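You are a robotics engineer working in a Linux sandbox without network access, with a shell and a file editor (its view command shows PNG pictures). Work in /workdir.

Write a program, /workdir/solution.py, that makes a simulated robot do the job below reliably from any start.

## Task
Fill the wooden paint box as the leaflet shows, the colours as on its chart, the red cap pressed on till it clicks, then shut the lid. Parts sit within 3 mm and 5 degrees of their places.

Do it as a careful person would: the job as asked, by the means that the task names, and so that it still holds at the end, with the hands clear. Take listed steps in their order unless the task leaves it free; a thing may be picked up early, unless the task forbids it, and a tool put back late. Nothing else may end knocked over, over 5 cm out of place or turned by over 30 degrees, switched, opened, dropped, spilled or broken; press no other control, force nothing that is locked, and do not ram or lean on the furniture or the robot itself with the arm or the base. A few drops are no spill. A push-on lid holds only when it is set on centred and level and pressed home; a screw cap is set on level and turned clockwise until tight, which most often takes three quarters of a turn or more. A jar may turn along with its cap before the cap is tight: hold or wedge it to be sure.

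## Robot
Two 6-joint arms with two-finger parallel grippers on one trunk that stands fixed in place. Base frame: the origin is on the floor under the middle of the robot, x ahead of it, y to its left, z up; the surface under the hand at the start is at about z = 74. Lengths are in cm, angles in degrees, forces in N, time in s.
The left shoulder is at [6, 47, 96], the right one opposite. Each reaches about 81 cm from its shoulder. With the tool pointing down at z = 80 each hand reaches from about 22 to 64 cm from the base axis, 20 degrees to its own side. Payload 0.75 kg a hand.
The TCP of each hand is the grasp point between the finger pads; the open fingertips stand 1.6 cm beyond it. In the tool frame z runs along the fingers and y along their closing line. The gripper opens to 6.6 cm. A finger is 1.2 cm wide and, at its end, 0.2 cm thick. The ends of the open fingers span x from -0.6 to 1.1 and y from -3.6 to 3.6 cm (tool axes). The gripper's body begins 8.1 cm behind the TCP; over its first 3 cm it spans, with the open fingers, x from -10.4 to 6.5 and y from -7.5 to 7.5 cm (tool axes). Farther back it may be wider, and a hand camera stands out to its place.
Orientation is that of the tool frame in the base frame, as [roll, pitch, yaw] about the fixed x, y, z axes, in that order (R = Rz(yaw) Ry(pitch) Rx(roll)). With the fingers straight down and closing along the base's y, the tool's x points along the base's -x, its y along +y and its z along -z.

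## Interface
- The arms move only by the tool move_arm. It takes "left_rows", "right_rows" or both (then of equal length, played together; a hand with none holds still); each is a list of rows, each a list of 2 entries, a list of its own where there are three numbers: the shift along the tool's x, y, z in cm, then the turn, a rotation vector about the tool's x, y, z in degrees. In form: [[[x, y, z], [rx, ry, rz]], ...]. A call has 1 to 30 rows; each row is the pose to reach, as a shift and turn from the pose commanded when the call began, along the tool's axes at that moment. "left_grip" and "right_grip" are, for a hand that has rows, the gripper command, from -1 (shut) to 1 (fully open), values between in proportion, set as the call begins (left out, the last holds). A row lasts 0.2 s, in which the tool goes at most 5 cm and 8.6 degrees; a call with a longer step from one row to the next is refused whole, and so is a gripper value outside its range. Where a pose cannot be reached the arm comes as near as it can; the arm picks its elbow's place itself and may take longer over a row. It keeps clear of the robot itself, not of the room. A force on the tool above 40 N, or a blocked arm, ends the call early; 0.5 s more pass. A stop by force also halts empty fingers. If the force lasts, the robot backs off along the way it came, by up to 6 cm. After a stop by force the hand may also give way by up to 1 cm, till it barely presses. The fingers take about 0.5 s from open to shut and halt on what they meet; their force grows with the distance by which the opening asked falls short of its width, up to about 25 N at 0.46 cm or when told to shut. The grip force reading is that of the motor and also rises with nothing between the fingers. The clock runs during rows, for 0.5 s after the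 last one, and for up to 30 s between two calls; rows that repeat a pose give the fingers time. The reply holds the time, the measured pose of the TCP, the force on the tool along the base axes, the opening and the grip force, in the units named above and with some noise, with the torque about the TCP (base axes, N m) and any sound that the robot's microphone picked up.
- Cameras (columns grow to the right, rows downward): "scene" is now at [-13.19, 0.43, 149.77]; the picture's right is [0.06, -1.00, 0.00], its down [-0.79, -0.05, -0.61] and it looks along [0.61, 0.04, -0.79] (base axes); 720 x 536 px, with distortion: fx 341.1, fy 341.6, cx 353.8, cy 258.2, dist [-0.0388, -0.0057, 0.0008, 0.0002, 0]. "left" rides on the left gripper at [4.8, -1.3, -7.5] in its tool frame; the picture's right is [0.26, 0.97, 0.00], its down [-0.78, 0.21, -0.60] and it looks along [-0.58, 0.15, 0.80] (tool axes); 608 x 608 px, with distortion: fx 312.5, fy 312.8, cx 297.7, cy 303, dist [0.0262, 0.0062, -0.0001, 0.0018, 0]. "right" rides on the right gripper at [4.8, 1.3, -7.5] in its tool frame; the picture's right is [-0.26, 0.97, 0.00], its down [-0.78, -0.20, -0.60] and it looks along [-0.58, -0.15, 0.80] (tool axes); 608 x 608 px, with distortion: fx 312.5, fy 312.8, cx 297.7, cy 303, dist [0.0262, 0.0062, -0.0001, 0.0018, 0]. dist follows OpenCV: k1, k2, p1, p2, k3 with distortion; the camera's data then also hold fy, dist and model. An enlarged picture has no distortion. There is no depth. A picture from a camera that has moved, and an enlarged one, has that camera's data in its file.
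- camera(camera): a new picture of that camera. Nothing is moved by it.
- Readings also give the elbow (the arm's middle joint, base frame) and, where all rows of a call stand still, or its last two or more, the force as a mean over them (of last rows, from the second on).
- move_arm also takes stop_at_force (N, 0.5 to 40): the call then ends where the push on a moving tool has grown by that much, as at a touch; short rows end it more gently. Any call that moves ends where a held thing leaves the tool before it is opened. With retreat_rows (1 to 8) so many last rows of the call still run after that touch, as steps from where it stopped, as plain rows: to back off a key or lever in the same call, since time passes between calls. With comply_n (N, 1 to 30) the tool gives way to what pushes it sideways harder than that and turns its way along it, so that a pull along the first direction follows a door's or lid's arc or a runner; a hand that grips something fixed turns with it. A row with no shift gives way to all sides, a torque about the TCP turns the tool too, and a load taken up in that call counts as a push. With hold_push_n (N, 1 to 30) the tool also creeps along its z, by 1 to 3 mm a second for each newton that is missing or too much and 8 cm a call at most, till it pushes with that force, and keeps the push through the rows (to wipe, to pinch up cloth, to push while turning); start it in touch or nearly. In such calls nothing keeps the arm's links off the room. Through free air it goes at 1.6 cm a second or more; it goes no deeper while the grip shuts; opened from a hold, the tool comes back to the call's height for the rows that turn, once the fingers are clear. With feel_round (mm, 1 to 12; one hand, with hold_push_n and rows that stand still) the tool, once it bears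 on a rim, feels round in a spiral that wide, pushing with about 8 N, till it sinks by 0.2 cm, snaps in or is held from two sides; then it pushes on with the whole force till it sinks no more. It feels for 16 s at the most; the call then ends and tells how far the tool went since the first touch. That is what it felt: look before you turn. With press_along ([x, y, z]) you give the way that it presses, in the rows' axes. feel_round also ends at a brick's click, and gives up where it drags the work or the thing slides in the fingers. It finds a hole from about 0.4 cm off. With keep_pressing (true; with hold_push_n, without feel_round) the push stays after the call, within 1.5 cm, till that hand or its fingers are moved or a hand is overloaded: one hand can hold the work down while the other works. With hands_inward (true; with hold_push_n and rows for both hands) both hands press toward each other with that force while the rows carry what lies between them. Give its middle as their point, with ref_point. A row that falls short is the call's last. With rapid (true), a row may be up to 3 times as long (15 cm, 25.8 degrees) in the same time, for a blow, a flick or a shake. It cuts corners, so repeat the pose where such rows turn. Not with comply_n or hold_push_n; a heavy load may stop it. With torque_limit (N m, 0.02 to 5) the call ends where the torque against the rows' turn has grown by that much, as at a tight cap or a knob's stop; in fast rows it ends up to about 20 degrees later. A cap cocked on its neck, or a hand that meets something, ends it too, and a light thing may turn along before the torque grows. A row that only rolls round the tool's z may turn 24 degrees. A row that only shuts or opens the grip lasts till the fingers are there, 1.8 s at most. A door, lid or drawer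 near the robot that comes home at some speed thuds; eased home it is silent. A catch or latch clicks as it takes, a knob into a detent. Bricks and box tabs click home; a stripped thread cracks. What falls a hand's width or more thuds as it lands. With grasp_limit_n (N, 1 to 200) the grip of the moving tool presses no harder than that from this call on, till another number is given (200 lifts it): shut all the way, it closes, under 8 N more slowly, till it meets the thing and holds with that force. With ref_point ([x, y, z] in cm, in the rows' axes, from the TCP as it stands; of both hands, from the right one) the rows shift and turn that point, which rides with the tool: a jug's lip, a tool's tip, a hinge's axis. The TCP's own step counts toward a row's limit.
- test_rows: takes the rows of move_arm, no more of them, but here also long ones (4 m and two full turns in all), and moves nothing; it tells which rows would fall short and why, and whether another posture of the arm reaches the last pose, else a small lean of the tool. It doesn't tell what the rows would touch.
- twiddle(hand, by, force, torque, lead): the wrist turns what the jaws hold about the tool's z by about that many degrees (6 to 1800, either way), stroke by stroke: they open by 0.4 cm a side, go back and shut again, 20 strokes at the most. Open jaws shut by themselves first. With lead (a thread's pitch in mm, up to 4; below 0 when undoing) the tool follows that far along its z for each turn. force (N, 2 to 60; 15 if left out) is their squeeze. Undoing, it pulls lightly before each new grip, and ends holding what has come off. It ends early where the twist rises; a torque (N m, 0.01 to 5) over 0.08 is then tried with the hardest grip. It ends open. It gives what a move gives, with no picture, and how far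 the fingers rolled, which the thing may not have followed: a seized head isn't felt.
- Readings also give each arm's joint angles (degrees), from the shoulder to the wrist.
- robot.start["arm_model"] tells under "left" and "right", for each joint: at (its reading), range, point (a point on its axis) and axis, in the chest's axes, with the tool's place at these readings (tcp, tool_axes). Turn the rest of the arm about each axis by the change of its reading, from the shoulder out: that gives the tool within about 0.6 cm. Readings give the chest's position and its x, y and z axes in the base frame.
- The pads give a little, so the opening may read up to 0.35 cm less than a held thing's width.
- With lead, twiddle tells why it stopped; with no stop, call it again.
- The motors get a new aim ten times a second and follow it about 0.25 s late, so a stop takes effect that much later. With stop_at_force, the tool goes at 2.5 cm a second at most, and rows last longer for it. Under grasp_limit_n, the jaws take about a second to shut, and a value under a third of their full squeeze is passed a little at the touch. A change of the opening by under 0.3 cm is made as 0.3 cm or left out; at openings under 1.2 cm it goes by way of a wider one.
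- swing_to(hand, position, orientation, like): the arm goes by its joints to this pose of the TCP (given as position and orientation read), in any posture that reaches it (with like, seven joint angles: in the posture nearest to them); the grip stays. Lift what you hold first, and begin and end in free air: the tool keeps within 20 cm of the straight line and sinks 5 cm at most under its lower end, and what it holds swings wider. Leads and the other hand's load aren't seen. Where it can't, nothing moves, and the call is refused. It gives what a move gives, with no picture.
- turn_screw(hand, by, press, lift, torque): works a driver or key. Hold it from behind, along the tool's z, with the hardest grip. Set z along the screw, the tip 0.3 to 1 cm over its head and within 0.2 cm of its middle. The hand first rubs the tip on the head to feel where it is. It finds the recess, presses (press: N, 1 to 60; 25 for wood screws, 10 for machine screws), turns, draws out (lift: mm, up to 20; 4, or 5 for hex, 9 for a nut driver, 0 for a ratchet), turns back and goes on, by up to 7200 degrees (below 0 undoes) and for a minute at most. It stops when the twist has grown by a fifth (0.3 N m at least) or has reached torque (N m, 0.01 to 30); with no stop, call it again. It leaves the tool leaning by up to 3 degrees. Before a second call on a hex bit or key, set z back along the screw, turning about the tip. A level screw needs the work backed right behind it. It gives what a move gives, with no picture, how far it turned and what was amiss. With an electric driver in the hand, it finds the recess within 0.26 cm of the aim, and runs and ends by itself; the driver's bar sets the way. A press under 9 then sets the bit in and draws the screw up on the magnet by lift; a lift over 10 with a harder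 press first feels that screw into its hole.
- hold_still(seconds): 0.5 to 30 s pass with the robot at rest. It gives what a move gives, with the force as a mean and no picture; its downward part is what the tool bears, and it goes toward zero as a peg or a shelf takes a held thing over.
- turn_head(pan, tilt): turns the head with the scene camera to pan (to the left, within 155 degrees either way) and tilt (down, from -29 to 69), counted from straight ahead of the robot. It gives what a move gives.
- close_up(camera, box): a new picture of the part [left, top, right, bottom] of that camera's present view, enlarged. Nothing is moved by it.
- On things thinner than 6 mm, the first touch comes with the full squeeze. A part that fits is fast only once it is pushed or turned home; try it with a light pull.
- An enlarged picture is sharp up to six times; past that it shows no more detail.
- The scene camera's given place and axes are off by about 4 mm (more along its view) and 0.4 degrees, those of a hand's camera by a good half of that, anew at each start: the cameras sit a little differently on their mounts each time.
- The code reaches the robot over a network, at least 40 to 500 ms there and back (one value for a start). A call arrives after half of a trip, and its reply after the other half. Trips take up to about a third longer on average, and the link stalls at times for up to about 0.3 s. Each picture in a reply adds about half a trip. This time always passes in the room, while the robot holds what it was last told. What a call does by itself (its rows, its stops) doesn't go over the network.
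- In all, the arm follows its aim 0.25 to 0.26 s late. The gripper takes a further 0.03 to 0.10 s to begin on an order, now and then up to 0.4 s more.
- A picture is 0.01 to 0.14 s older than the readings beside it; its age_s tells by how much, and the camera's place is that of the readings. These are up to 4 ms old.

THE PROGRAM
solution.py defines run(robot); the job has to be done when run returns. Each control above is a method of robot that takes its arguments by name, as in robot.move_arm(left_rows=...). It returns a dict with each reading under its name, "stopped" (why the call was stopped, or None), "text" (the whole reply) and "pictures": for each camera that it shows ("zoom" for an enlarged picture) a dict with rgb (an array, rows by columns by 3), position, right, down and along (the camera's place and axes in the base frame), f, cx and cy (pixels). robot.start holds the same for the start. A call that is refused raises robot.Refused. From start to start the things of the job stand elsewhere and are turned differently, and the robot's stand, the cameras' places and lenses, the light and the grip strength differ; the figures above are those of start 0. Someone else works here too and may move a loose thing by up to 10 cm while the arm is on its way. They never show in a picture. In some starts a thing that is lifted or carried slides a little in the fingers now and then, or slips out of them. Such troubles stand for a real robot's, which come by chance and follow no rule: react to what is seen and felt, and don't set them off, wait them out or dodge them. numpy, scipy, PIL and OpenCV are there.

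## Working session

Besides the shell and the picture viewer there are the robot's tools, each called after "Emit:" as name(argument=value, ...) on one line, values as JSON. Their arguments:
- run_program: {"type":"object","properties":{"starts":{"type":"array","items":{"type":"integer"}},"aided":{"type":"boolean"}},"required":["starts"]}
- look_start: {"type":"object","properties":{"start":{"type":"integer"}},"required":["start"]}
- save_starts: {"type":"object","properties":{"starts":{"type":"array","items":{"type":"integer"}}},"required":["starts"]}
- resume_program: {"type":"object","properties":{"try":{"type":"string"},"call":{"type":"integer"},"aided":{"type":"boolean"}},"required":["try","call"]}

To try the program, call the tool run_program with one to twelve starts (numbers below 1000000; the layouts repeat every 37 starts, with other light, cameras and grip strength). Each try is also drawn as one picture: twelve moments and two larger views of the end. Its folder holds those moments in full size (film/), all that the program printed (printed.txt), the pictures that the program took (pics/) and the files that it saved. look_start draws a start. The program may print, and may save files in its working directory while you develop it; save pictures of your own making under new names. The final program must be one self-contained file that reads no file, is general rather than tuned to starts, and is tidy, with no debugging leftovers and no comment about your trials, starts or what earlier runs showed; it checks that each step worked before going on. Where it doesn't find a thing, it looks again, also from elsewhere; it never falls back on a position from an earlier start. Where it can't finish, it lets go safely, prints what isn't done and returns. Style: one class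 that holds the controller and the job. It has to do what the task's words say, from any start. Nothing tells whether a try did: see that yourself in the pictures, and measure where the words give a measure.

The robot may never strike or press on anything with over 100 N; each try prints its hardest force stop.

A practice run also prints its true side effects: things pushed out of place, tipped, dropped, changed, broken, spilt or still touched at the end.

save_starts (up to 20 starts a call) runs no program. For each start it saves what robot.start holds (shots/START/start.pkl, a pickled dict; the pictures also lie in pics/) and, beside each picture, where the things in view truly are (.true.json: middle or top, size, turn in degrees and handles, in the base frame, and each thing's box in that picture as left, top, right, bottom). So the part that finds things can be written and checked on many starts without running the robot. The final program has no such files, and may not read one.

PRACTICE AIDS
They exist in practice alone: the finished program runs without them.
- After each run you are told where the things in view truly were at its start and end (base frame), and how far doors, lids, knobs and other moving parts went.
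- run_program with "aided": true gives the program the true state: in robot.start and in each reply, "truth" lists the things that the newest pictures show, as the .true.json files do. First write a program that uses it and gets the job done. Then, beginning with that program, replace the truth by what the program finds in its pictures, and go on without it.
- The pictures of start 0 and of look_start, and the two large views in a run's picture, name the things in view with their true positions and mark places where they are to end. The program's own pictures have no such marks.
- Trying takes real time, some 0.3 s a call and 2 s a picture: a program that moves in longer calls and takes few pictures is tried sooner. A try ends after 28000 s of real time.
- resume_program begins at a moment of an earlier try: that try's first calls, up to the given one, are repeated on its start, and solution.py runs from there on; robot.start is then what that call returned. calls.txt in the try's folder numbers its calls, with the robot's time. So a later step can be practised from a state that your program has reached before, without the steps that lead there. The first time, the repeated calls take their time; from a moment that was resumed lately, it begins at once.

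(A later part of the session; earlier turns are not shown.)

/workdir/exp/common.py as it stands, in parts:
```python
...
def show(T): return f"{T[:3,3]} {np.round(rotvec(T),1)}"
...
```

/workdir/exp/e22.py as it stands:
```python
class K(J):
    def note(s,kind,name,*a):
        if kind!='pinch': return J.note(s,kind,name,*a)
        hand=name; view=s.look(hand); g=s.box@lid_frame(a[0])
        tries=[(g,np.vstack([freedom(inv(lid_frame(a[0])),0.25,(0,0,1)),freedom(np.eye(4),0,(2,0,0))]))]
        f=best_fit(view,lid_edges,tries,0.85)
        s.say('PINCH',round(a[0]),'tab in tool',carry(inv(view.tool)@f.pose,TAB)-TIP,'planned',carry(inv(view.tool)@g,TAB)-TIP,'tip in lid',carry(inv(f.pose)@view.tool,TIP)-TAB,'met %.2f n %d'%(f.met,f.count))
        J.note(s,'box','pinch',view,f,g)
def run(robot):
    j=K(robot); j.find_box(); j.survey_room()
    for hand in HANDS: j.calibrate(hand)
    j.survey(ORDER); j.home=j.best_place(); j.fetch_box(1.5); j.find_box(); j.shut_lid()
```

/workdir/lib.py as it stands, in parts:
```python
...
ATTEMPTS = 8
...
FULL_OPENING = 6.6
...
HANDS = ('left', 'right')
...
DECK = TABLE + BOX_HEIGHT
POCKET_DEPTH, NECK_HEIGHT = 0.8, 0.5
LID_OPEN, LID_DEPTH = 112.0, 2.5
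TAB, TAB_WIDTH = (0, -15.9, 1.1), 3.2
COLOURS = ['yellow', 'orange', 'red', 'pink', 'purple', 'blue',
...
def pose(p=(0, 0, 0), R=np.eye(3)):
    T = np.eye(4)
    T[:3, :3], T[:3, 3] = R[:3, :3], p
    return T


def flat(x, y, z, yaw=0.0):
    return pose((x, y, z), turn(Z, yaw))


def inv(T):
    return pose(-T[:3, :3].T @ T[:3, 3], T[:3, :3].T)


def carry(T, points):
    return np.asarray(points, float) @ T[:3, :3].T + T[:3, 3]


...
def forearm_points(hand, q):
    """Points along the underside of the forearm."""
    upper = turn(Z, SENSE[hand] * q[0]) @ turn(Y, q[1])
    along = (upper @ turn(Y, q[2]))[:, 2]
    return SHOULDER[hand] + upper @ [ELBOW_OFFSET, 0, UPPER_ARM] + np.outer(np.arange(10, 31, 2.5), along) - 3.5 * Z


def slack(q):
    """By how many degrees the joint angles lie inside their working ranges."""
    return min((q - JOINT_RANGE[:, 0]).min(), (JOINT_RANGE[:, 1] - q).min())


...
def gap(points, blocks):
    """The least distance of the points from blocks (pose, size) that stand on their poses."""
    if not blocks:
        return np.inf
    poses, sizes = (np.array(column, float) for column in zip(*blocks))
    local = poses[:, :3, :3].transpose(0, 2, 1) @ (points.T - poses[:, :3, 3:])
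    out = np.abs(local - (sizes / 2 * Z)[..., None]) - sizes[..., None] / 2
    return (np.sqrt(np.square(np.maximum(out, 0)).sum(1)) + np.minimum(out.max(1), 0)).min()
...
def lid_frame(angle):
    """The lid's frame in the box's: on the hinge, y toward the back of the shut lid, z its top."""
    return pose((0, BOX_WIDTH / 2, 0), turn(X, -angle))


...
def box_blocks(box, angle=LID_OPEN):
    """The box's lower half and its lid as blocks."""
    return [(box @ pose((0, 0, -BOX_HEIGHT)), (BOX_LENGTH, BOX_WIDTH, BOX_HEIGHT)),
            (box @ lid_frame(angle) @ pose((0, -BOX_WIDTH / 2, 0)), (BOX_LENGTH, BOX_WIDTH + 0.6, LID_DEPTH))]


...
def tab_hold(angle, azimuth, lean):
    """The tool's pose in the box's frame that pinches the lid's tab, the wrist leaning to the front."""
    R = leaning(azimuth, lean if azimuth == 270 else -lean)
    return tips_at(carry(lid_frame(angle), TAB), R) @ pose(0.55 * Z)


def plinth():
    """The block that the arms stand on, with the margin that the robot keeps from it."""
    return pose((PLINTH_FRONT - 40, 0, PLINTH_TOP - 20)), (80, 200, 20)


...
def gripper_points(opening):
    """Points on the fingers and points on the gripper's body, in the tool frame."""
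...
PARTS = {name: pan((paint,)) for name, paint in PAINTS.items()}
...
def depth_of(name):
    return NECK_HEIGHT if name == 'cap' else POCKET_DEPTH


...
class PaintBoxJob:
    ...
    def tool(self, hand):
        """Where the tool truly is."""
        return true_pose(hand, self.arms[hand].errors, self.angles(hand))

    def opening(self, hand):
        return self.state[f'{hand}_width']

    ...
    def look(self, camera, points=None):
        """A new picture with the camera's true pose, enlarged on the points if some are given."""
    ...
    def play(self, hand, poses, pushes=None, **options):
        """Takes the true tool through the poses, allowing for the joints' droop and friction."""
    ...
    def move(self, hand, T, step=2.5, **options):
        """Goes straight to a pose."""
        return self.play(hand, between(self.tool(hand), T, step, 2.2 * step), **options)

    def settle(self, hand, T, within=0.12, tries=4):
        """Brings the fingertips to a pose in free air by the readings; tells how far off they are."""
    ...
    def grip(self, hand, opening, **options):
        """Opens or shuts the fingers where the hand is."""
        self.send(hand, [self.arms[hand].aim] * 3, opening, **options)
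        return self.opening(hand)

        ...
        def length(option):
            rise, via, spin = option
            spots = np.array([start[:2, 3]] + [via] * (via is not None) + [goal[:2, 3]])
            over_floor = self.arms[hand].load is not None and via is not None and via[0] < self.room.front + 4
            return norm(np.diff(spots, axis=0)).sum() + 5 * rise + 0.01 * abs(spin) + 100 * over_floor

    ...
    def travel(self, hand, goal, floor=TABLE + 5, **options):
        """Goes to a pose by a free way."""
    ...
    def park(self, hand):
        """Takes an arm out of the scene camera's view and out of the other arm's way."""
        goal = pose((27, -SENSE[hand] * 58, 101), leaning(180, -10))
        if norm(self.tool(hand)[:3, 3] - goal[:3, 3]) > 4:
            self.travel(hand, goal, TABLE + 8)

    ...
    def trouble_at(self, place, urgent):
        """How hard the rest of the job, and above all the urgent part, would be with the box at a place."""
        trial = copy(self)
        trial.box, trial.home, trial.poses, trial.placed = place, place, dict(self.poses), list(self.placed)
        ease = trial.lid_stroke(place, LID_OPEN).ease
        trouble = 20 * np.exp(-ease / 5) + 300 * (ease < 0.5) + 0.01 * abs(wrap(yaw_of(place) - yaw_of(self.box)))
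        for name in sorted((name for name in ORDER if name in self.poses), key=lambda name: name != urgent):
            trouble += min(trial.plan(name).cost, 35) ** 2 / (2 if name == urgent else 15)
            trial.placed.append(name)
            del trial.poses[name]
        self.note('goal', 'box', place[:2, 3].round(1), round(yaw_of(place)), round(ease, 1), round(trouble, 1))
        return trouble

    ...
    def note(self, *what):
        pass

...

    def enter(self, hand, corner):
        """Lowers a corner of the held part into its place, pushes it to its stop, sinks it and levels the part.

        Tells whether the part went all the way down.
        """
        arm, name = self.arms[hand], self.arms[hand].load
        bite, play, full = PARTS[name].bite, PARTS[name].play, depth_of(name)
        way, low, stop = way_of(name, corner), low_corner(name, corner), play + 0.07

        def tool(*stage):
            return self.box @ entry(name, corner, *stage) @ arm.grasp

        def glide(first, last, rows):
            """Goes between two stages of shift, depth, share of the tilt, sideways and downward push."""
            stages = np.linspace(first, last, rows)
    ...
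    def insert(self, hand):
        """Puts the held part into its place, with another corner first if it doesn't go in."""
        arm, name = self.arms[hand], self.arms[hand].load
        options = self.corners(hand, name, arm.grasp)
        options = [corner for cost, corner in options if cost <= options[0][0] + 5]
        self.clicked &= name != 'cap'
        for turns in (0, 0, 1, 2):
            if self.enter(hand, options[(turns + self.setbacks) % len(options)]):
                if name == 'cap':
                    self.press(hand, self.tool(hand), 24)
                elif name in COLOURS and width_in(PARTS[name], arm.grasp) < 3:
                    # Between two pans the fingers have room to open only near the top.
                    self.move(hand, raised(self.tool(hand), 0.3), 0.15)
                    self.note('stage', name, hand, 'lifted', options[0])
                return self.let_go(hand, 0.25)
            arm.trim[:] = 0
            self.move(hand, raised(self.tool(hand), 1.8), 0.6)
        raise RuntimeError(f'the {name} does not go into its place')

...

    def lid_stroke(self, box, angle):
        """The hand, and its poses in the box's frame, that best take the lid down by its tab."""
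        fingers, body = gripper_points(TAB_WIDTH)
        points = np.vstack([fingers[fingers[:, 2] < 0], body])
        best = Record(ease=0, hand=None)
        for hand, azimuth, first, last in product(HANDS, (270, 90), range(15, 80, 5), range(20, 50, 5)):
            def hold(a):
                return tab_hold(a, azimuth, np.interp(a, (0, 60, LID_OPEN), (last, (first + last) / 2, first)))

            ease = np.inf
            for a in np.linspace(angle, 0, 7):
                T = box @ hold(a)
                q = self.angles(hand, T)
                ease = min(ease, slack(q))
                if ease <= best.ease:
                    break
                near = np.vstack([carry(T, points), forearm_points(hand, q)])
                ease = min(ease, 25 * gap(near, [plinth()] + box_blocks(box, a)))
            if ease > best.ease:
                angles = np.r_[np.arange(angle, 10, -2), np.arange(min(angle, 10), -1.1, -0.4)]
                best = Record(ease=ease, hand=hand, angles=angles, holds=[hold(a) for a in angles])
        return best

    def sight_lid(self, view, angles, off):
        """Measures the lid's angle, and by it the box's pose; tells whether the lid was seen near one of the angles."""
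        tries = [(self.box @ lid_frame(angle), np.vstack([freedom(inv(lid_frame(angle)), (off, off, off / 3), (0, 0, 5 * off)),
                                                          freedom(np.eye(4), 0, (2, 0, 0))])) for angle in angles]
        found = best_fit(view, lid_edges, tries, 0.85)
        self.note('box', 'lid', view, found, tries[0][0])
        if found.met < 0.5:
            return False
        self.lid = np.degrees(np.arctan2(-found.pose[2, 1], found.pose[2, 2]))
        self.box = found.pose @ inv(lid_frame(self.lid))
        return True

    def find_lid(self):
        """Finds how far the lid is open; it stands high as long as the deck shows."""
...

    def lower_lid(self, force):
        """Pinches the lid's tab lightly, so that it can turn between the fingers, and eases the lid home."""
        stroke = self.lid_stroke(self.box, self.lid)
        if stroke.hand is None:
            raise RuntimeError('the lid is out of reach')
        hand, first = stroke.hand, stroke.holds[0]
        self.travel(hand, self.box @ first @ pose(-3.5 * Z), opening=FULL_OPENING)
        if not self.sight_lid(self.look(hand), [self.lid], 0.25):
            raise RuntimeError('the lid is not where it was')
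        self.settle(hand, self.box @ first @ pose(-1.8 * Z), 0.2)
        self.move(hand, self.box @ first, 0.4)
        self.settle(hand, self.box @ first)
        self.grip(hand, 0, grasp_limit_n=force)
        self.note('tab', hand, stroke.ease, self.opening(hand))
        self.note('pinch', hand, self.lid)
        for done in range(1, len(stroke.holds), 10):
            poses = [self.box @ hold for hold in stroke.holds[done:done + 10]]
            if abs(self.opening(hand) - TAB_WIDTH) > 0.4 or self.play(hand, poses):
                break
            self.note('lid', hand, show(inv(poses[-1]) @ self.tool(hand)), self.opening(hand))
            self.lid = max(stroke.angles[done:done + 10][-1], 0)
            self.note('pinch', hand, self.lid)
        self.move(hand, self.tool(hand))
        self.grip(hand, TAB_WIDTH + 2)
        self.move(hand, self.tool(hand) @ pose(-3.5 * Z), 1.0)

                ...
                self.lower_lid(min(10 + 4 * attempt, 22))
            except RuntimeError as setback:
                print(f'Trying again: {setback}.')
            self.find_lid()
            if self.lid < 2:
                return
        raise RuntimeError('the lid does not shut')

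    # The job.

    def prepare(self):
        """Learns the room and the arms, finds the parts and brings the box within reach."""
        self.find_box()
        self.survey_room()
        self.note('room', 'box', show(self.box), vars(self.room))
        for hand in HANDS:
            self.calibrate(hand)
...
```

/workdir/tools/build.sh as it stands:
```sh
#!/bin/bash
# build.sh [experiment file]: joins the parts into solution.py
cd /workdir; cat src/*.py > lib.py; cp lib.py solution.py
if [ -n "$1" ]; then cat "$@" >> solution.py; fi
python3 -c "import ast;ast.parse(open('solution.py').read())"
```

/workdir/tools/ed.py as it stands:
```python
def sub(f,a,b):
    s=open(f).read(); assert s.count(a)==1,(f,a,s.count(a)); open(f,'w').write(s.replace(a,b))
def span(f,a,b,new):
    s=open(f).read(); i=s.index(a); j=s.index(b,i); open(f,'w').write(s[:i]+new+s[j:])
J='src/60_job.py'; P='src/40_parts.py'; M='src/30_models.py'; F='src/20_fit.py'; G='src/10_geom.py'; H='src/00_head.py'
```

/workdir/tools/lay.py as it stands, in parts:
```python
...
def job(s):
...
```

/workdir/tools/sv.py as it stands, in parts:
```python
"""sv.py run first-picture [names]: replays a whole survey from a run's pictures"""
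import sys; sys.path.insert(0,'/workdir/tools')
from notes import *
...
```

View /workdir/view/a.png

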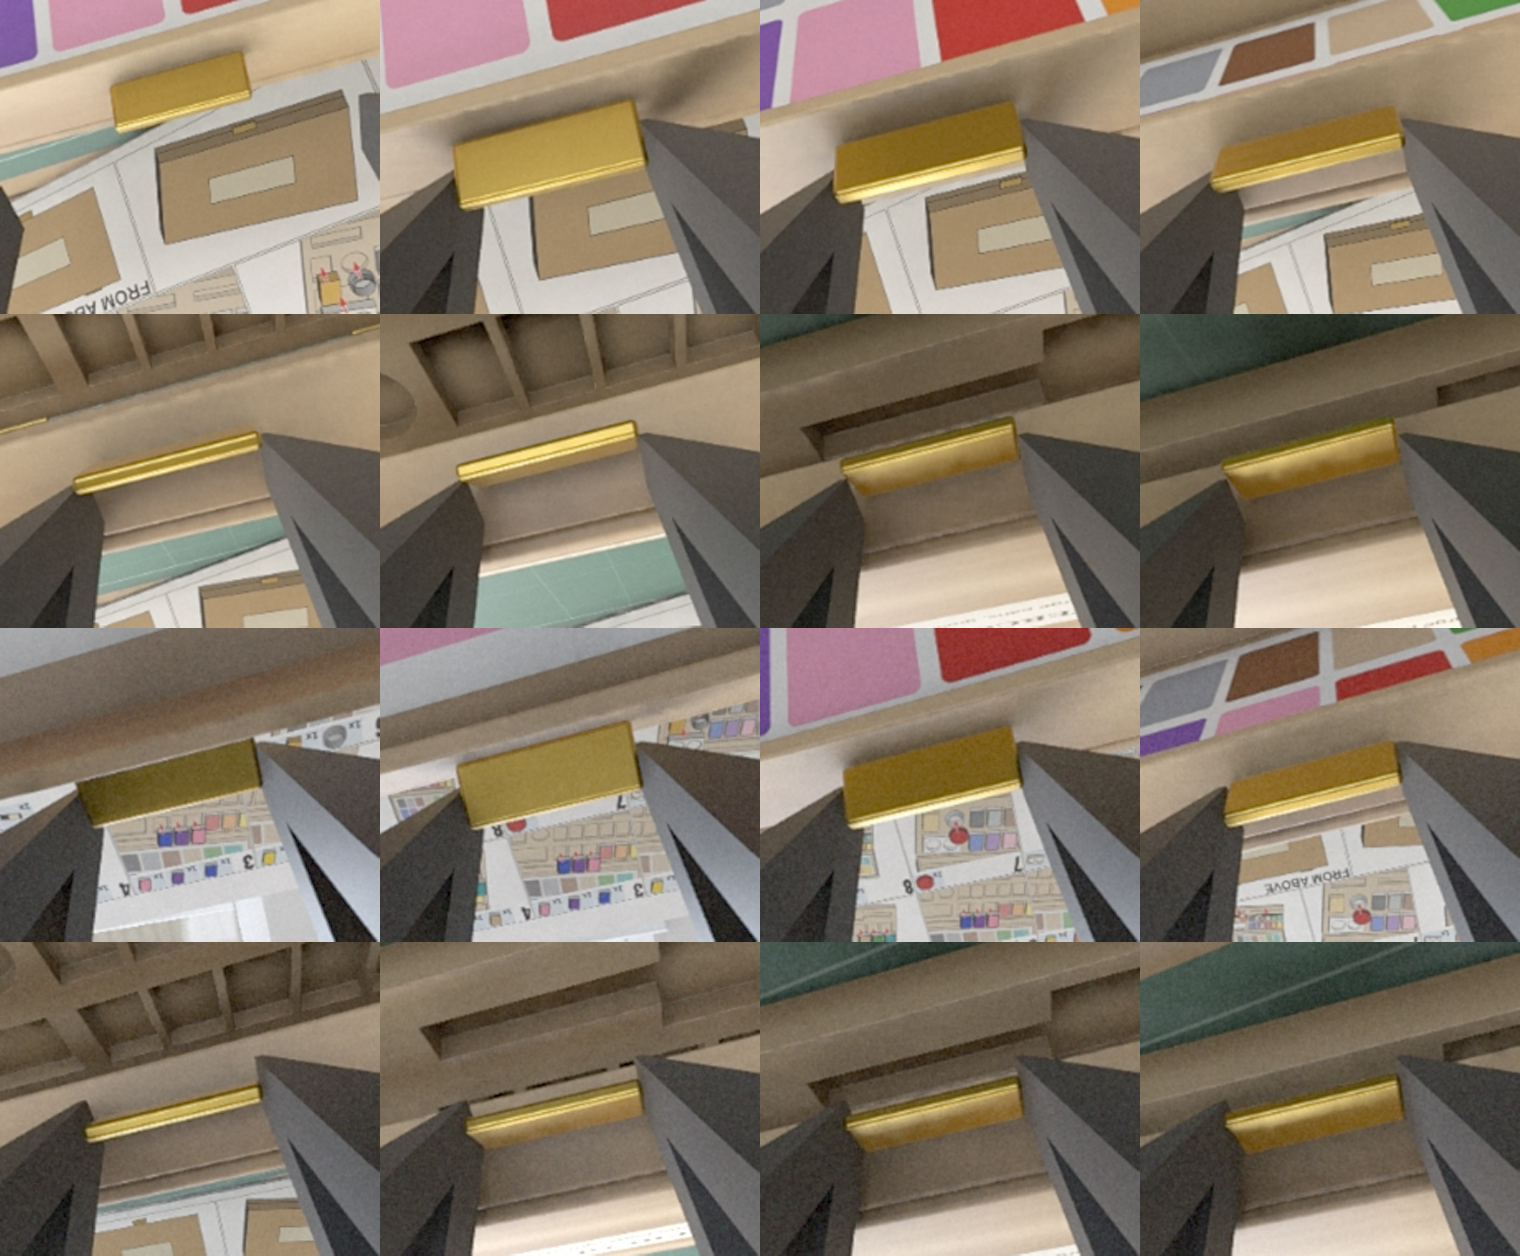

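```bash
cd /workdir; python3 - <<'E'
import sys; sys.path.insert(0,'tools')
from ed import *
sub(H,"LID_OPEN, LID_DEPTH = 112.0, 2.5\nTAB, TAB_WIDTH = (0, -15.9, 1.1), 3.2","LID_OPEN, LID_HALF, LID_DEPTH = 112.0, 68.0, 2.5\nTAB, TAB_WIDTH = (0, -15.9, 0.95), 3.2")
sub(M,"@ pose(0.55 * Z)","@ pose(0.75 * Z)")
span(J,"    def lid_stroke(self, box, angle):","    def sight_lid(",'''    def lid_stroke(self, box, start, end):
        """The hand, and its poses in the box's frame, that best take the lid by its tab from one angle to another."""
        fingers, body = gripper_points(TAB_WIDTH)
        points = np.vstack([fingers[fingers[:, 2] < -0.5], body])
        angles = np.r_[np.arange(start, max(end, 10), -2), np.arange(min(start, max(end, 10)), end - 0.5, -0.4)]
        best = Record(merit=-np.inf, ease=0, hand=None)
        for hand, azimuth, first, last in product(HANDS, (270, 90), range(15, 80, 5), np.arange(20, 50 + end / 4, 5)):
            def hold(angle):
                return tab_hold(angle, azimuth, np.interp(angle, (end, start), (last, first)))

            ease, skew = 12, (abs(90 - start - first) + abs(90 - end - last)) / 10
            for angle in np.linspace(start, end, 5):
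                T = box @ hold(angle)
                q = self.angles(hand, T)
                ease = min(ease, slack(q))
                if ease <= max(0, best.merit + skew):
                    break
                near = np.vstack([carry(T, points), forearm_points(hand, q)])
                ease = min(ease, 25 * gap(near, [plinth()] + box_blocks(box, angle)))
            if ease > max(0, best.merit + skew):
                best = Record(merit=ease - skew, ease=ease, hand=hand, angles=angles, holds=[hold(a) for a in angles],
                              leans=(azimuth, first, last))
        return best

''')
span(J,"    def lower_lid(self, force):","    # The job.",'''    def lower_lid(self, end, force):
        """Pinches the lid's tab lightly, so that it can turn between the fingers, and eases the lid down to an angle."""
        stroke = self.lid_stroke(self.box, self.lid, end)
        if stroke.hand is None:
            raise RuntimeError('the lid is out of reach')
        hand, first = stroke.hand, stroke.holds[0]
        self.park(HANDS[hand == 'left'])
        self.travel(hand, self.box @ first @ pose(-3.5 * Z), opening=FULL_OPENING)
        if not self.sight_lid(self.look(hand), [self.lid], 0.25):
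            raise RuntimeError('the lid is not where it was')
        first = self.box @ lid_frame(self.lid) @ inv(lid_frame(stroke.angles[0])) @ first
        self.settle(hand, first @ pose(-2 * Z), 0.2)
        self.move(hand, first, 0.4)
        self.settle(hand, first, 0.15, 2)
        self.grip(hand, 0, grasp_limit_n=force)
        self.note('tab', hand, stroke.ease, stroke.leans, self.opening(hand))
        self.note('pinch', hand, self.lid)
        for done in range(1, len(stroke.holds), 10):
            poses = [self.box @ hold for hold in stroke.holds[done:done + 10]]
            if abs(self.opening(hand) - TAB_WIDTH) > 0.4 or self.play(hand, poses):
                break
            self.note('lid', hand, show(inv(poses[-1]) @ self.tool(hand)), self.opening(hand))
            self.lid = max(stroke.angles[done:done + 10][-1], 0)
            self.note('pinch', hand, self.lid)
        self.move(hand, self.tool(hand))
        self.grip(hand, TAB_WIDTH + 2)
        self.move(hand, self.tool(hand) @ pose(-3.5 * Z), 1.0)

    def shut_lid(self):
        """Lowers the lid till it is seen to be shut, with a new pinch halfway, where it still stays up by itself."""
        for attempt in range(ATTEMPTS):
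            try:
                for end in (LID_HALF, 0):
                    if self.lid > 1.2 * end:
                        self.lower_lid(end, min(10 + 4 * attempt, 22))
            except RuntimeError as setback:
                print(f'Trying again: {setback}.')
            self.find_lid()
            if self.lid < 2:
                return
        raise RuntimeError('the lid does not shut')

''')
sub(J,"ease = trial.lid_stroke(place, LID_OPEN).ease","ease = min(trial.lid_stroke(place, *ends).ease for ends in ((LID_OPEN, LID_HALF), (LID_HALF, 0)))")
E
cat tools/lay.py; cat tools/off.py | head -40
```

```text
"""plans whole jobs on all layouts from the truth"""
from d import *
from multiprocessing import Pool
def job(s):
    class R: start=pickle.load(open(f'shots/{s}/start.pkl','rb'))
    j=PaintBoxJob(R()); tr={}
    for f in glob.glob(f'shots/{s}/pics/*.true.json'):
        for t in json.load(open(f))['things']: tr[t['name']]=t
    b=tr['wooden paint box']; j.box=flat(*b['centre'][:2],DECK,b['yaw'])
    for k,t in tr.items():
        n=[n for n in ORDER if n in k.split()]
        if n and 'box' not in k: j.poses[n[0]]=flat(*t['centre'][:2],t['centre'][2]-PARTS[n[0]].size[2]/2,t['yaw'])
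    P=np.array([j.poses[n][:2,3] for n in COLOURS if n in j.poses])
    known={9:(25.3,5.6),34:(25.7,5.7),36:(34.5,5.6),33:(40,17.2),12:(36,16.5),8:(25.7,17.3),2:(30.7,17.7),22:(30.7,12.4),23:(24.7,12.7),3:(29.7,27.3)}
    est=json.load(open('tools/rooms.json'))[str(s)] if os.path.exists('tools/rooms.json') else None
    f,l=known.get(s) or est
    j.room=Record(front=f,left=l,right=l-35)
    for a in j.arms.values(): a.errors[0]=1e-6
    return j
def one(s):
    j=job(s); t=time.time(); goals=[]
    j.note=lambda k,*a: goals.append(a[1:]) if k=='goal' else None
    j.home=j.best_place(); t=time.time()-t; strokes=[]
    for attempt in range(8):
        off=inv(j.home)@j.box
        if max(norm(off[:2,3]),abs(yaw_of(off))/4)<1.5+.2*attempt: break
        try: st=j.best_stroke(j.box_path(2.5+.7*attempt)); j.box=st.path[-1]; strokes.append(st.hand[0]+str(len(st.path)))
        except RuntimeError: strokes.append('X')
    out=[]
    for n in ORDER:
        if n in j.poses:
            txt=''
            for _ in range(4):
                p=j.plan(n); txt+=f'{p.hand[0]}{p.cost:.0f}'
                if p.place is None and n in COLOURS and n not in ('yellow','teal') and abs(p.grasp[0,1])>.5: txt+='-CROSS'
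                if p.place is None or p.cost==np.inf: break
                j.poses[n]=p.place; txt+='D' if j.over_box(p.place) else 'M'
            if p.cost>6 or len(txt)>3: out.append(n+':'+txt)
            del j.poses[n]
        j.placed.append(n)
    return f"{s:2d} f{j.room.front:.0f} l{j.room.left:.0f} {t:.0f}s {j.home[:2,3].round(0)} {yaw_of(j.home):.0f} lid {j.lid_stroke(j.box,LID_OPEN).ease:.0f} {' '.join(strokes)} | {' '.join(out)}"+(''.join('\n      '+str(g) for g in goals) if os.environ.get('V') else '')
if __name__=='__main__':
    cv2.setNumThreads(1)
    with Pool(2) as p:
        for r in p.imap(one,[int(a) for a in sys.argv[1:]] or range(37)): print(r,flush=True)
from d import *
def offline(f,s=8):
    class R: start=pickle.load(open(f'shots/{s}/start.pkl','rb'))
    j=PaintBoxJob(R()); vars(j).update(pickle.load(open(f,'rb'))); j.home=j.home if j.home is not None else j.box
    return j
```

```bash
cd /workdir; tools/build.sh exp/common.py exp/e22.py; sed -i 's/lid {j.lid_stroke(j.box,LID_OPEN).ease:.0f}/lid {j.lid_stroke(j.box,LID_OPEN,LID_HALF).ease:.0f},{j.lid_stroke(j.box,LID_HALF,0).ease:.0f}/' tools/lay.py; cd tools; cat > /tmp/l.py <<'E'
import sys; sys.path.insert(0,'/workdir/tools')
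from lay import *
j=job(5)
for x,y,yaw in [(39.5,0,-95),(39.5,-9,-95),(44,0,-95),(44,1,-110),(48,-4,-95),(48,0,-110),(39.5,-15,-95),(39.5,10,-95),(39.5,0,-125),(49,0,-95)]:
    t=time.time(); o=[]
    for e in ((112,68),(68,0),(55,0)):
        s=j.lid_stroke(flat(x,y,DECK,yaw),*e); o.append(f'{s.hand} {s.ease:.0f} {getattr(s,"leans","")}'.replace('np.float64',''))
    print(x,y,yaw,o,'%.1fs'%(time.time()-t))
E
cd /workdir; python3 /tmp/l.py
```

```text
39.5 0 -95 ['left 12 (90, 40, (20.0))', 'left 12 (270, 20, (35.0))', 'left 12 (270, 35, (35.0))'] 0.3s
39.5 -9 -95 ['right 12 (270, 15, (20.0))', 'right 12 (270, 20, (35.0))', 'right 12 (270, 35, (35.0))'] 0.3s
44 0 -95 ['left 11 (90, 60, (20.0))', 'left 12 (270, 20, (45.0))', 'left 12 (270, 35, (45.0))'] 0.2s
44 1 -110 ['left 12 (90, 50, (20.0))', 'left 12 (270, 20, (45.0))', 'left 12 (270, 35, (45.0))'] 0.2s
48 -4 -95 ['right 11 (90, 60, (20.0))', 'right 12 (270, 20, (45.0))', 'left 12 (270, 35, (45.0))'] 0.3s
48 0 -110 ['left 6 (90, 70, (25.0))', 'left 12 (270, 25, (45.0))', 'left 12 (270, 35, (45.0))'] 0.2s
39.5 -15 -95 ['right 12 (270, 15, (20.0))', 'right 12 (270, 20, (35.0))', 'right 12 (270, 35, (35.0))'] 0.2s
39.5 10 -95 ['left 12 (270, 15, (20.0))', 'left 12 (270, 20, (35.0))', 'left 12 (270, 35, (35.0))'] 0.2s
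39.5 0 -125 ['left 12 (90, 40, (20.0))', 'left 12 (270, 20, (20.0))', 'left 12 (270, 35, (20.0))'] 0.3s
49 0 -95 ['left 0 (270, 75, (30.0))', 'left 12 (90, 30, (45.0))', 'left 12 (270, 35, (45.0))'] 0.3s
```

```bash
cd /workdir; python3 - <<'E'
import sys; sys.path.insert(0,'tools')
from ed import *
sub(J,'''        self.move(hand, self.tool(hand))
        self.grip(hand, TAB_WIDTH + 2)
        self.move(hand, self.tool(hand) @ pose(-3.5 * Z), 1.0)
''','''        held = abs(self.opening(hand) - TAB_WIDTH) < 0.4
        self.move(hand, self.tool(hand))
        self.grip(hand, TAB_WIDTH + 2)
        self.move(hand, self.tool(hand) @ pose(-3.5 * Z), 1.0)
        if not held or self.lid > end:
            raise RuntimeError('the tab got away from the fingers')
''')
sub(J,"self.lid > end:","self.lid > end + 1:")
# deeper after a ride-over
span(J,"    def enter(self, hand, corner):","        arm, name = self.arms[hand], self.arms[hand].load\n        bite",'''    def enter(self, hand, corner, lower):
        """Lowers a corner of the held part into its place, pushes it to its stop, sinks it and levels the part.

        The corner is first set down lower than usual by the given length. Tells whether the part went all the way down.
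        """
''')
sub(J,"bite, play, full = PARTS[name].bite, PARTS[name].play, depth_of(name)","bite, play, full = PARTS[name].bite + lower, PARTS[name].play, depth_of(name)")
sub(J,'''        for turns in (0, 0, 1, 2):
            if self.enter(hand, options[(turns + self.setbacks) % len(options)]):''','''        for turns, lower in ((0, 0), (0, 0.15), (1, 0.1), (2, 0.2)):
            if self.enter(hand, options[(turns + self.setbacks) % len(options)], min(lower, depth_of(name) - PARTS[name].bite - 0.1)):''')
E
tools/build.sh exp/common.py exp/e22.py
```

```text
(no output)
```

Emit:
run_program(starts=[145,161,181,144,153,172])

```text
start 145: the program ran to its end; ended at 281 s after 139 calls; force stops 0; side effects: none; picture: runs/036_start145/film.png
truly, at the start (base frame, cm): wooden paint box middle [37.9, -10.7, 74.8], turned -91.0 degrees; yellow paint pan middle [29.0, 10.0, 75.2], turned -95.0 degrees; orange paint pan middle [42.0, 29.4, 74.8], turned -35.0 degrees; red paint pan middle [42.8, 9.2, 75.2], turned -91.0 degrees; pink paint pan middle [29.3, 15.8, 75.2], turned -96.0 degrees; purple paint pan middle [43.4, 20.8, 75.2], turned -98.0 degrees; blue paint pan middle [50.3, 20.4, 75.2], turned -89.0 degrees; teal paint pan middle [38.2, 15.0, 75.2], turned -145.0 degrees; green paint pan middle [35.9, 9.6, 75.2], turned -93.0 degrees; beige paint pan middle [49.7, 8.9, 75.2], turned -89.0 degrees; brown paint pan middle [34.9, 21.8, 75.2], turned 175.0 degrees; grey paint pan middle [49.3, 29.1, 74.8], turned -79.0 degrees; black paint pan middle [28.7, 23.1, 75.2], turned -162.0 degrees; mixing dish middle [45.9, -50.7, 75.3], turned -173.0 degrees; lifting pad middle [43.9, -44.7, 75.7], turned 130.0 degrees; water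 pot middle [28.1, -50.1, 75.5], turned 78.0 degrees
truly, at the end (base frame, cm): wooden paint box middle [40.3, -9.2, 74.8], turned -93.0 degrees; yellow paint pan middle [29.0, 10.0, 75.2], turned -95.0 degrees; orange paint pan middle [42.0, 29.4, 74.8], turned -35.0 degrees; red paint pan middle [42.8, 9.2, 75.2], turned -91.0 degrees; pink paint pan middle [29.3, 15.8, 75.2], turned -96.0 degrees; purple paint pan middle [43.4, 20.8, 75.2], turned -98.0 degrees; blue paint pan middle [50.3, 20.4, 75.2], turned -89.0 degrees; teal paint pan middle [38.2, 15.0, 75.2], turned -145.0 degrees; green paint pan middle [35.9, 9.6, 75.2], turned -93.0 degrees; beige paint pan middle [49.7, 8.9, 75.2], turned -89.0 degrees; brown paint pan middle [34.9, 21.8, 75.2], turned 175.0 degrees; grey paint pan middle [49.3, 29.1, 74.8], turned -79.0 degrees; black paint pan middle [28.7, 23.1, 75.2], turned -162.0 degrees; mixing dish middle [45.9, -50.7, 75.3], turned -173.0 degrees; lifting pad middle [43.9, -44.7, 75.7], turned 130.0 degrees; water pot middle [28.1, -50.1, 75.5], turned 78.0 degrees

start 161: the program ran to its end; ended at 276 s after 139 calls; force stops 0; side effects: none; picture: runs/036_start161/film.png
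truly, at the start (base frame, cm): wooden paint box middle [57.2, -4.8, 74.8], turned -88.0 degrees; yellow paint pan middle [41.8, 15.4, 75.2], turned -91.0 degrees; orange paint pan middle [67.7, 34.2, 74.8], turned 135.0 degrees; red paint pan middle [55.6, 15.4, 75.2], turned -87.0 degrees; pink paint pan middle [41.8, 22.9, 75.2], turned 124.0 degrees; purple paint pan middle [55.5, 27.0, 75.2], turned -95.0 degrees; blue paint pan middle [62.4, 27.1, 75.2], turned -86.0 degrees; teal paint pan middle [49.6, 20.4, 75.2], turned 160.0 degrees; green paint pan middle [48.7, 15.4, 75.2], turned -89.0 degrees; beige paint pan middle [62.5, 15.5, 75.2], turned -85.0 degrees; brown paint pan middle [42.7, 28.4, 75.2], turned 8.0 degrees; grey paint pan middle [48.1, 26.9, 75.2], turned -150.0 degrees; black paint pan middle [47.9, 34.4, 74.8], turned 162.0 degrees; mixing dish middle [56.0, -40.5, 75.6], turned -92.0 degrees; lifting pad middle [38.7, -41.2, 75.7], turned 76.0 degrees; water pot middle [43.9, -33.9, 75.8], turned -104.0 degrees
truly, at the end (base frame, cm): wooden paint box middle [43.8, -3.0, 74.8], turned -95.0 degrees; yellow paint pan middle [41.8, 15.4, 75.2], turned -92.0 degrees; orange paint pan middle [67.7, 34.2, 74.8], turned 135.0 degrees; red paint pan middle [55.6, 15.4, 75.2], turned -87.0 degrees; pink paint pan middle [41.8, 22.9, 75.2], turned 124.0 degrees; purple paint pan middle [55.5, 27.0, 75.2], turned -95.0 degrees; blue paint pan middle [62.4, 27.1, 75.2], turned -86.0 degrees; teal paint pan middle [49.6, 20.4, 75.2], turned 160.0 degrees; green paint pan middle [48.7, 15.4, 75.2], turned -90.0 degrees; beige paint pan middle [62.5, 15.5, 75.2], turned -85.0 degrees; brown paint pan middle [42.7, 28.4, 75.2], turned 8.0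 degrees; grey paint pan middle [48.1, 26.9, 75.2], turned -150.0 degrees; black paint pan middle [47.9, 34.4, 74.8], turned 162.0 degrees; mixing dish middle [56.0, -40.5, 75.6], turned -92.0 degrees; lifting pad middle [38.7, -41.2, 75.7], turned 76.0 degrees; water pot middle [43.9, -33.9, 75.8], turned -104.0 degrees

start 181: the program ran to its end; ended at 362 s after 171 calls; force stops 0; side effects: none; picture: runs/036_start181/film.png
truly, at the start (base frame, cm): wooden paint box middle [58.3, -1.0, 74.8], turned 112.0 degrees; yellow paint pan middle [45.2, 20.5, 75.2], turned -91.0 degrees; orange paint pan middle [63.3, 26.8, 75.2], turned -180.0 degrees; red paint pan middle [59.0, 20.7, 75.2], turned -87.0 degrees; pink paint pan middle [44.4, 31.6, 75.2], turned -41.0 degrees; purple paint pan middle [58.8, 32.3, 75.2], turned -94.0 degrees; blue paint pan middle [65.7, 32.4, 75.2], turned -85.0 degrees; teal paint pan middle [50.7, 32.6, 75.2], turned -67.0 degrees; green paint pan middle [52.1, 20.6, 75.2], turned -89.0 degrees; beige paint pan middle [65.9, 20.8, 75.2], turned -85.0 degrees; brown paint pan middle [43.2, 39.4, 74.8], turned -86.0 degrees; grey paint pan middle [58.9, 26.5, 75.2], turned -83.0 degrees; black paint pan middle [51.4, 39.3, 74.8], turned 166.0 degrees; mixing dish middle [55.0, -25.0, 75.6], turned -90.0 degrees; lifting pad middle [57.0, -39.9, 75.5], turned 166.0 degrees; water pot middle [60.4, -31.8, 75.8], turned -100.0 degrees
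truly, at the end (base frame, cm): wooden paint box middle [49.2, -0.1, 74.8], turned -109.0 degrees; yellow paint pan middle [45.2, 20.5, 75.2], turned -91.0 degrees; orange paint pan middle [63.3, 26.8, 75.2], turned -180.0 degrees; red paint pan middle [59.0, 20.7, 75.2], turned -87.0 degrees; pink paint pan middle [44.4, 31.6, 75.2], turned -41.0 degrees; purple paint pan middle [58.8, 32.3, 75.2], turned -94.0 degrees; blue paint pan middle [65.7, 32.4, 75.2], turned -85.0 degrees; teal paint pan middle [50.7, 32.6, 75.2], turned -67.0 degrees; green paint pan middle [52.1, 20.6, 75.2], turned -89.0 degrees; beige paint pan middle [65.9, 20.8, 75.2], turned -85.0 degrees; brown paint pan middle [43.2, 39.4, 74.8], turned -86.0 degrees; grey paint pan middle [58.9, 26.5, 75.2], turned -83.0 degrees; black paint pan middle [51.4, 39.3, 74.8], turned 166.0 degrees; mixing dish middle [55.0, -25.0, 75.6], turned -90.0 degrees; lifting pad middle [57.0, -39.9, 75.5], turned 166.0 degrees; water pot middle [60.4, -31.8, 75.8], turned -100.0 degrees

start 144: the program ran to its end; ended at 349 s after 167 calls; force stops 0; side effects: none; picture: runs/036_start144/film.png
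truly, at the start (base frame, cm): wooden paint box middle [58.3, -1.0, 74.8], turned 112.0 degrees; yellow paint pan middle [45.2, 20.5, 75.2], turned -91.0 degrees; orange paint pan middle [63.3, 26.8, 75.2], turned -180.0 degrees; red paint pan middle [59.0, 20.7, 75.2], turned -87.0 degrees; pink paint pan middle [44.4, 31.6, 75.2], turned -41.0 degrees; purple paint pan middle [58.8, 32.3, 75.2], turned -94.0 degrees; blue paint pan middle [65.7, 32.4, 75.2], turned -85.0 degrees; teal paint pan middle [50.7, 32.6, 75.2], turned -67.0 degrees; green paint pan middle [52.1, 20.6, 75.2], turned -89.0 degrees; beige paint pan middle [65.9, 20.8, 75.2], turned -85.0 degrees; brown paint pan middle [43.2, 39.4, 74.8], turned -86.0 degrees; grey paint pan middle [58.9, 26.5, 75.2], turned -83.0 degrees; black paint pan middle [51.4, 39.3, 74.8], turned 166.0 degrees; mixing dish middle [55.0, -25.0, 75.6], turned -90.0 degrees; lifting pad middle [57.0, -39.9, 75.5], turned 166.0 degrees; water pot middle [60.4, -31.8, 75.8], turned -100.0 degrees
truly, at the end (base frame, cm): wooden paint box middle [50.0, 0.8, 74.8], turned -110.0 degrees; yellow paint pan middle [45.1, 20.6, 75.2], turned -91.0 degrees; orange paint pan middle [63.3, 26.9, 75.2], turned 180.0 degrees; red paint pan middle [58.9, 20.7, 75.2], turned -87.0 degrees; pink paint pan middle [44.4, 31.7, 75.2], turned -41.0 degrees; purple paint pan middle [58.8, 32.3, 75.2], turned -95.0 degrees; blue paint pan middle [65.7, 32.4, 75.2], turned -86.0 degrees; teal paint pan middle [50.7, 32.7, 75.2], turned -68.0 degrees; green paint pan middle [52.0, 20.7, 75.2], turned -89.0 degrees; beige paint pan middle [65.8, 20.8, 75.2], turned -85.0 degrees; brown paint pan middle [43.2, 39.4, 74.8], turned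 -86.0 degrees; grey paint pan middle [58.9, 26.5, 75.2], turned -83.0 degrees; black paint pan middle [51.4, 39.3, 74.8], turned 166.0 degrees; mixing dish middle [55.0, -25.0, 75.6], turned -90.0 degrees; lifting pad middle [57.0, -39.9, 75.5], turned 166.0 degrees; water pot middle [60.4, -31.8, 75.8], turned -100.0 degrees

start 153: the program ran to its end; ended at 293 s after 153 calls; force stops 0; side effects: none; picture: runs/036_start153/film.png
truly, at the start (base frame, cm): wooden paint box middle [53.2, -5.0, 74.8], turned 17.0 degrees; yellow paint pan middle [45.0, 20.1, 75.2], turned -89.0 degrees; orange paint pan middle [60.0, 39.2, 74.8], turned 178.0 degrees; red paint pan middle [58.8, 20.7, 75.2], turned -85.0 degrees; pink paint pan middle [37.2, 39.2, 74.8], turned -18.0 degrees; purple paint pan middle [68.2, 39.6, 74.8], turned -156.0 degrees; blue paint pan middle [65.2, 32.6, 75.2], turned -84.0 degrees; teal paint pan middle [51.7, 26.2, 75.2], turned -85.0 degrees; green paint pan middle [51.9, 20.4, 75.2], turned -87.0 degrees; beige paint pan middle [65.7, 21.0, 75.2], turned -83.0 degrees; brown paint pan middle [51.4, 32.0, 75.2], turned -87.0 degrees; grey paint pan middle [58.6, 26.5, 75.2], turned -81.0 degrees; black paint pan middle [57.5, 31.5, 75.2], turned 34.0 degrees; mixing dish middle [50.0, -25.0, 75.6], turned -90.0 degrees; lifting pad middle [38.3, -35.1, 75.7], turned 22.0 degrees; water pot middle [55.4, -32.6, 75.8], turned 0.0 degrees
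truly, at the end (base frame, cm): wooden paint box middle [44.5, -1.4, 74.8], turned -95.0 degrees; yellow paint pan middle [45.0, 20.1, 75.2], turned -89.0 degrees; orange paint pan middle [60.0, 39.2, 74.8], turned 178.0 degrees; red paint pan middle [58.8, 20.7, 75.2], turned -85.0 degrees; pink paint pan middle [37.2, 39.2, 74.8], turned -18.0 degrees; purple paint pan middle [68.2, 39.6, 74.8], turned -156.0 degrees; blue paint pan middle [65.2, 32.6, 75.2], turned -84.0 degrees; teal paint pan middle [51.7, 26.2, 75.2], turned -85.0 degrees; green paint pan middle [51.9, 20.4, 75.2], turned -87.0 degrees; beige paint pan middle [65.7, 21.0, 75.2], turned -83.0 degrees; brown paint pan middle [51.4, 32.0, 75.2], turned -87.0 degrees; grey paint pan middle [58.6, 26.5, 75.2], turned -81.0 degrees; black paint pan middle [57.5, 31.5, 75.2], turned 34.0 degrees; mixing dish middle [50.0, -25.0, 75.6], turned -90.0 degrees; lifting pad middle [38.3, -35.1, 75.7], turned 22.0 degrees; water pot middle [55.4, -32.6, 75.8], turned 0.0 degrees

start 172: the program ran to its end; ended at 308 s after 140 calls; force stops 0; side effects: none; picture: runs/036_start172/film.png
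truly, at the start (base frame, cm): wooden paint box middle [49.6, -1.5, 74.8], turned -86.0 degrees; yellow paint pan middle [42.4, 20.5, 75.2], turned -95.0 degrees; orange paint pan middle [63.4, 25.1, 75.2], turned -93.0 degrees; red paint pan middle [56.2, 19.7, 75.2], turned -91.0 degrees; pink paint pan middle [41.2, 27.0, 75.2], turned 46.0 degrees; purple paint pan middle [60.9, 31.5, 75.2], turned 44.0 degrees; blue paint pan middle [52.0, 38.8, 74.8], turned -90.0 degrees; teal paint pan middle [47.7, 27.7, 75.2], turned 79.0 degrees; green paint pan middle [49.3, 20.1, 75.2], turned -93.0 degrees; beige paint pan middle [63.1, 19.3, 75.2], turned -89.0 degrees; brown paint pan middle [50.3, 32.8, 75.2], turned 63.0 degrees; grey paint pan middle [56.5, 25.5, 75.2], turned -87.0 degrees; black paint pan middle [43.1, 32.0, 75.2], turned -97.0 degrees; mixing dish middle [57.7, -39.3, 75.5], turned -35.0 degrees; lifting pad middle [48.8, -44.7, 74.9], turned 11.0 degrees; water pot middle [44.8, -33.5, 75.8], turned 147.0 degrees
truly, at the end (base frame, cm): wooden paint box middle [43.4, 0.5, 74.8], turned -94.0 degrees; yellow paint pan middle [42.4, 20.5, 75.2], turned -95.0 degrees; orange paint pan middle [63.4, 25.1, 75.2], turned -93.0 degrees; red paint pan middle [56.2, 19.7, 75.2], turned -91.0 degrees; pink paint pan middle [41.2, 27.0, 75.2], turned 46.0 degrees; purple paint pan middle [60.9, 31.5, 75.2], turned 44.0 degrees; blue paint pan middle [52.0, 38.8, 74.8], turned -90.0 degrees; teal paint pan middle [47.7, 27.7, 75.2], turned 79.0 degrees; green paint pan middle [49.3, 20.1, 75.2], turned -93.0 degrees; beige paint pan middle [63.1, 19.3, 75.2], turned -89.0 degrees; brown paint pan middle [50.3, 32.8, 75.2], turned 63.0 degrees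; grey paint pan middle [56.5, 25.5, 75.2], turned -87.0 degrees; black paint pan middle [43.1, 32.0, 75.2], turned -97.0 degrees; mixing dish middle [57.7, -39.3, 75.5], turned -35.0 degrees; lifting pad middle [48.8, -44.7, 74.9], turned 11.0 degrees; water pot middle [44.8, -33.5, 75.8], turned 147.0 degrees
```

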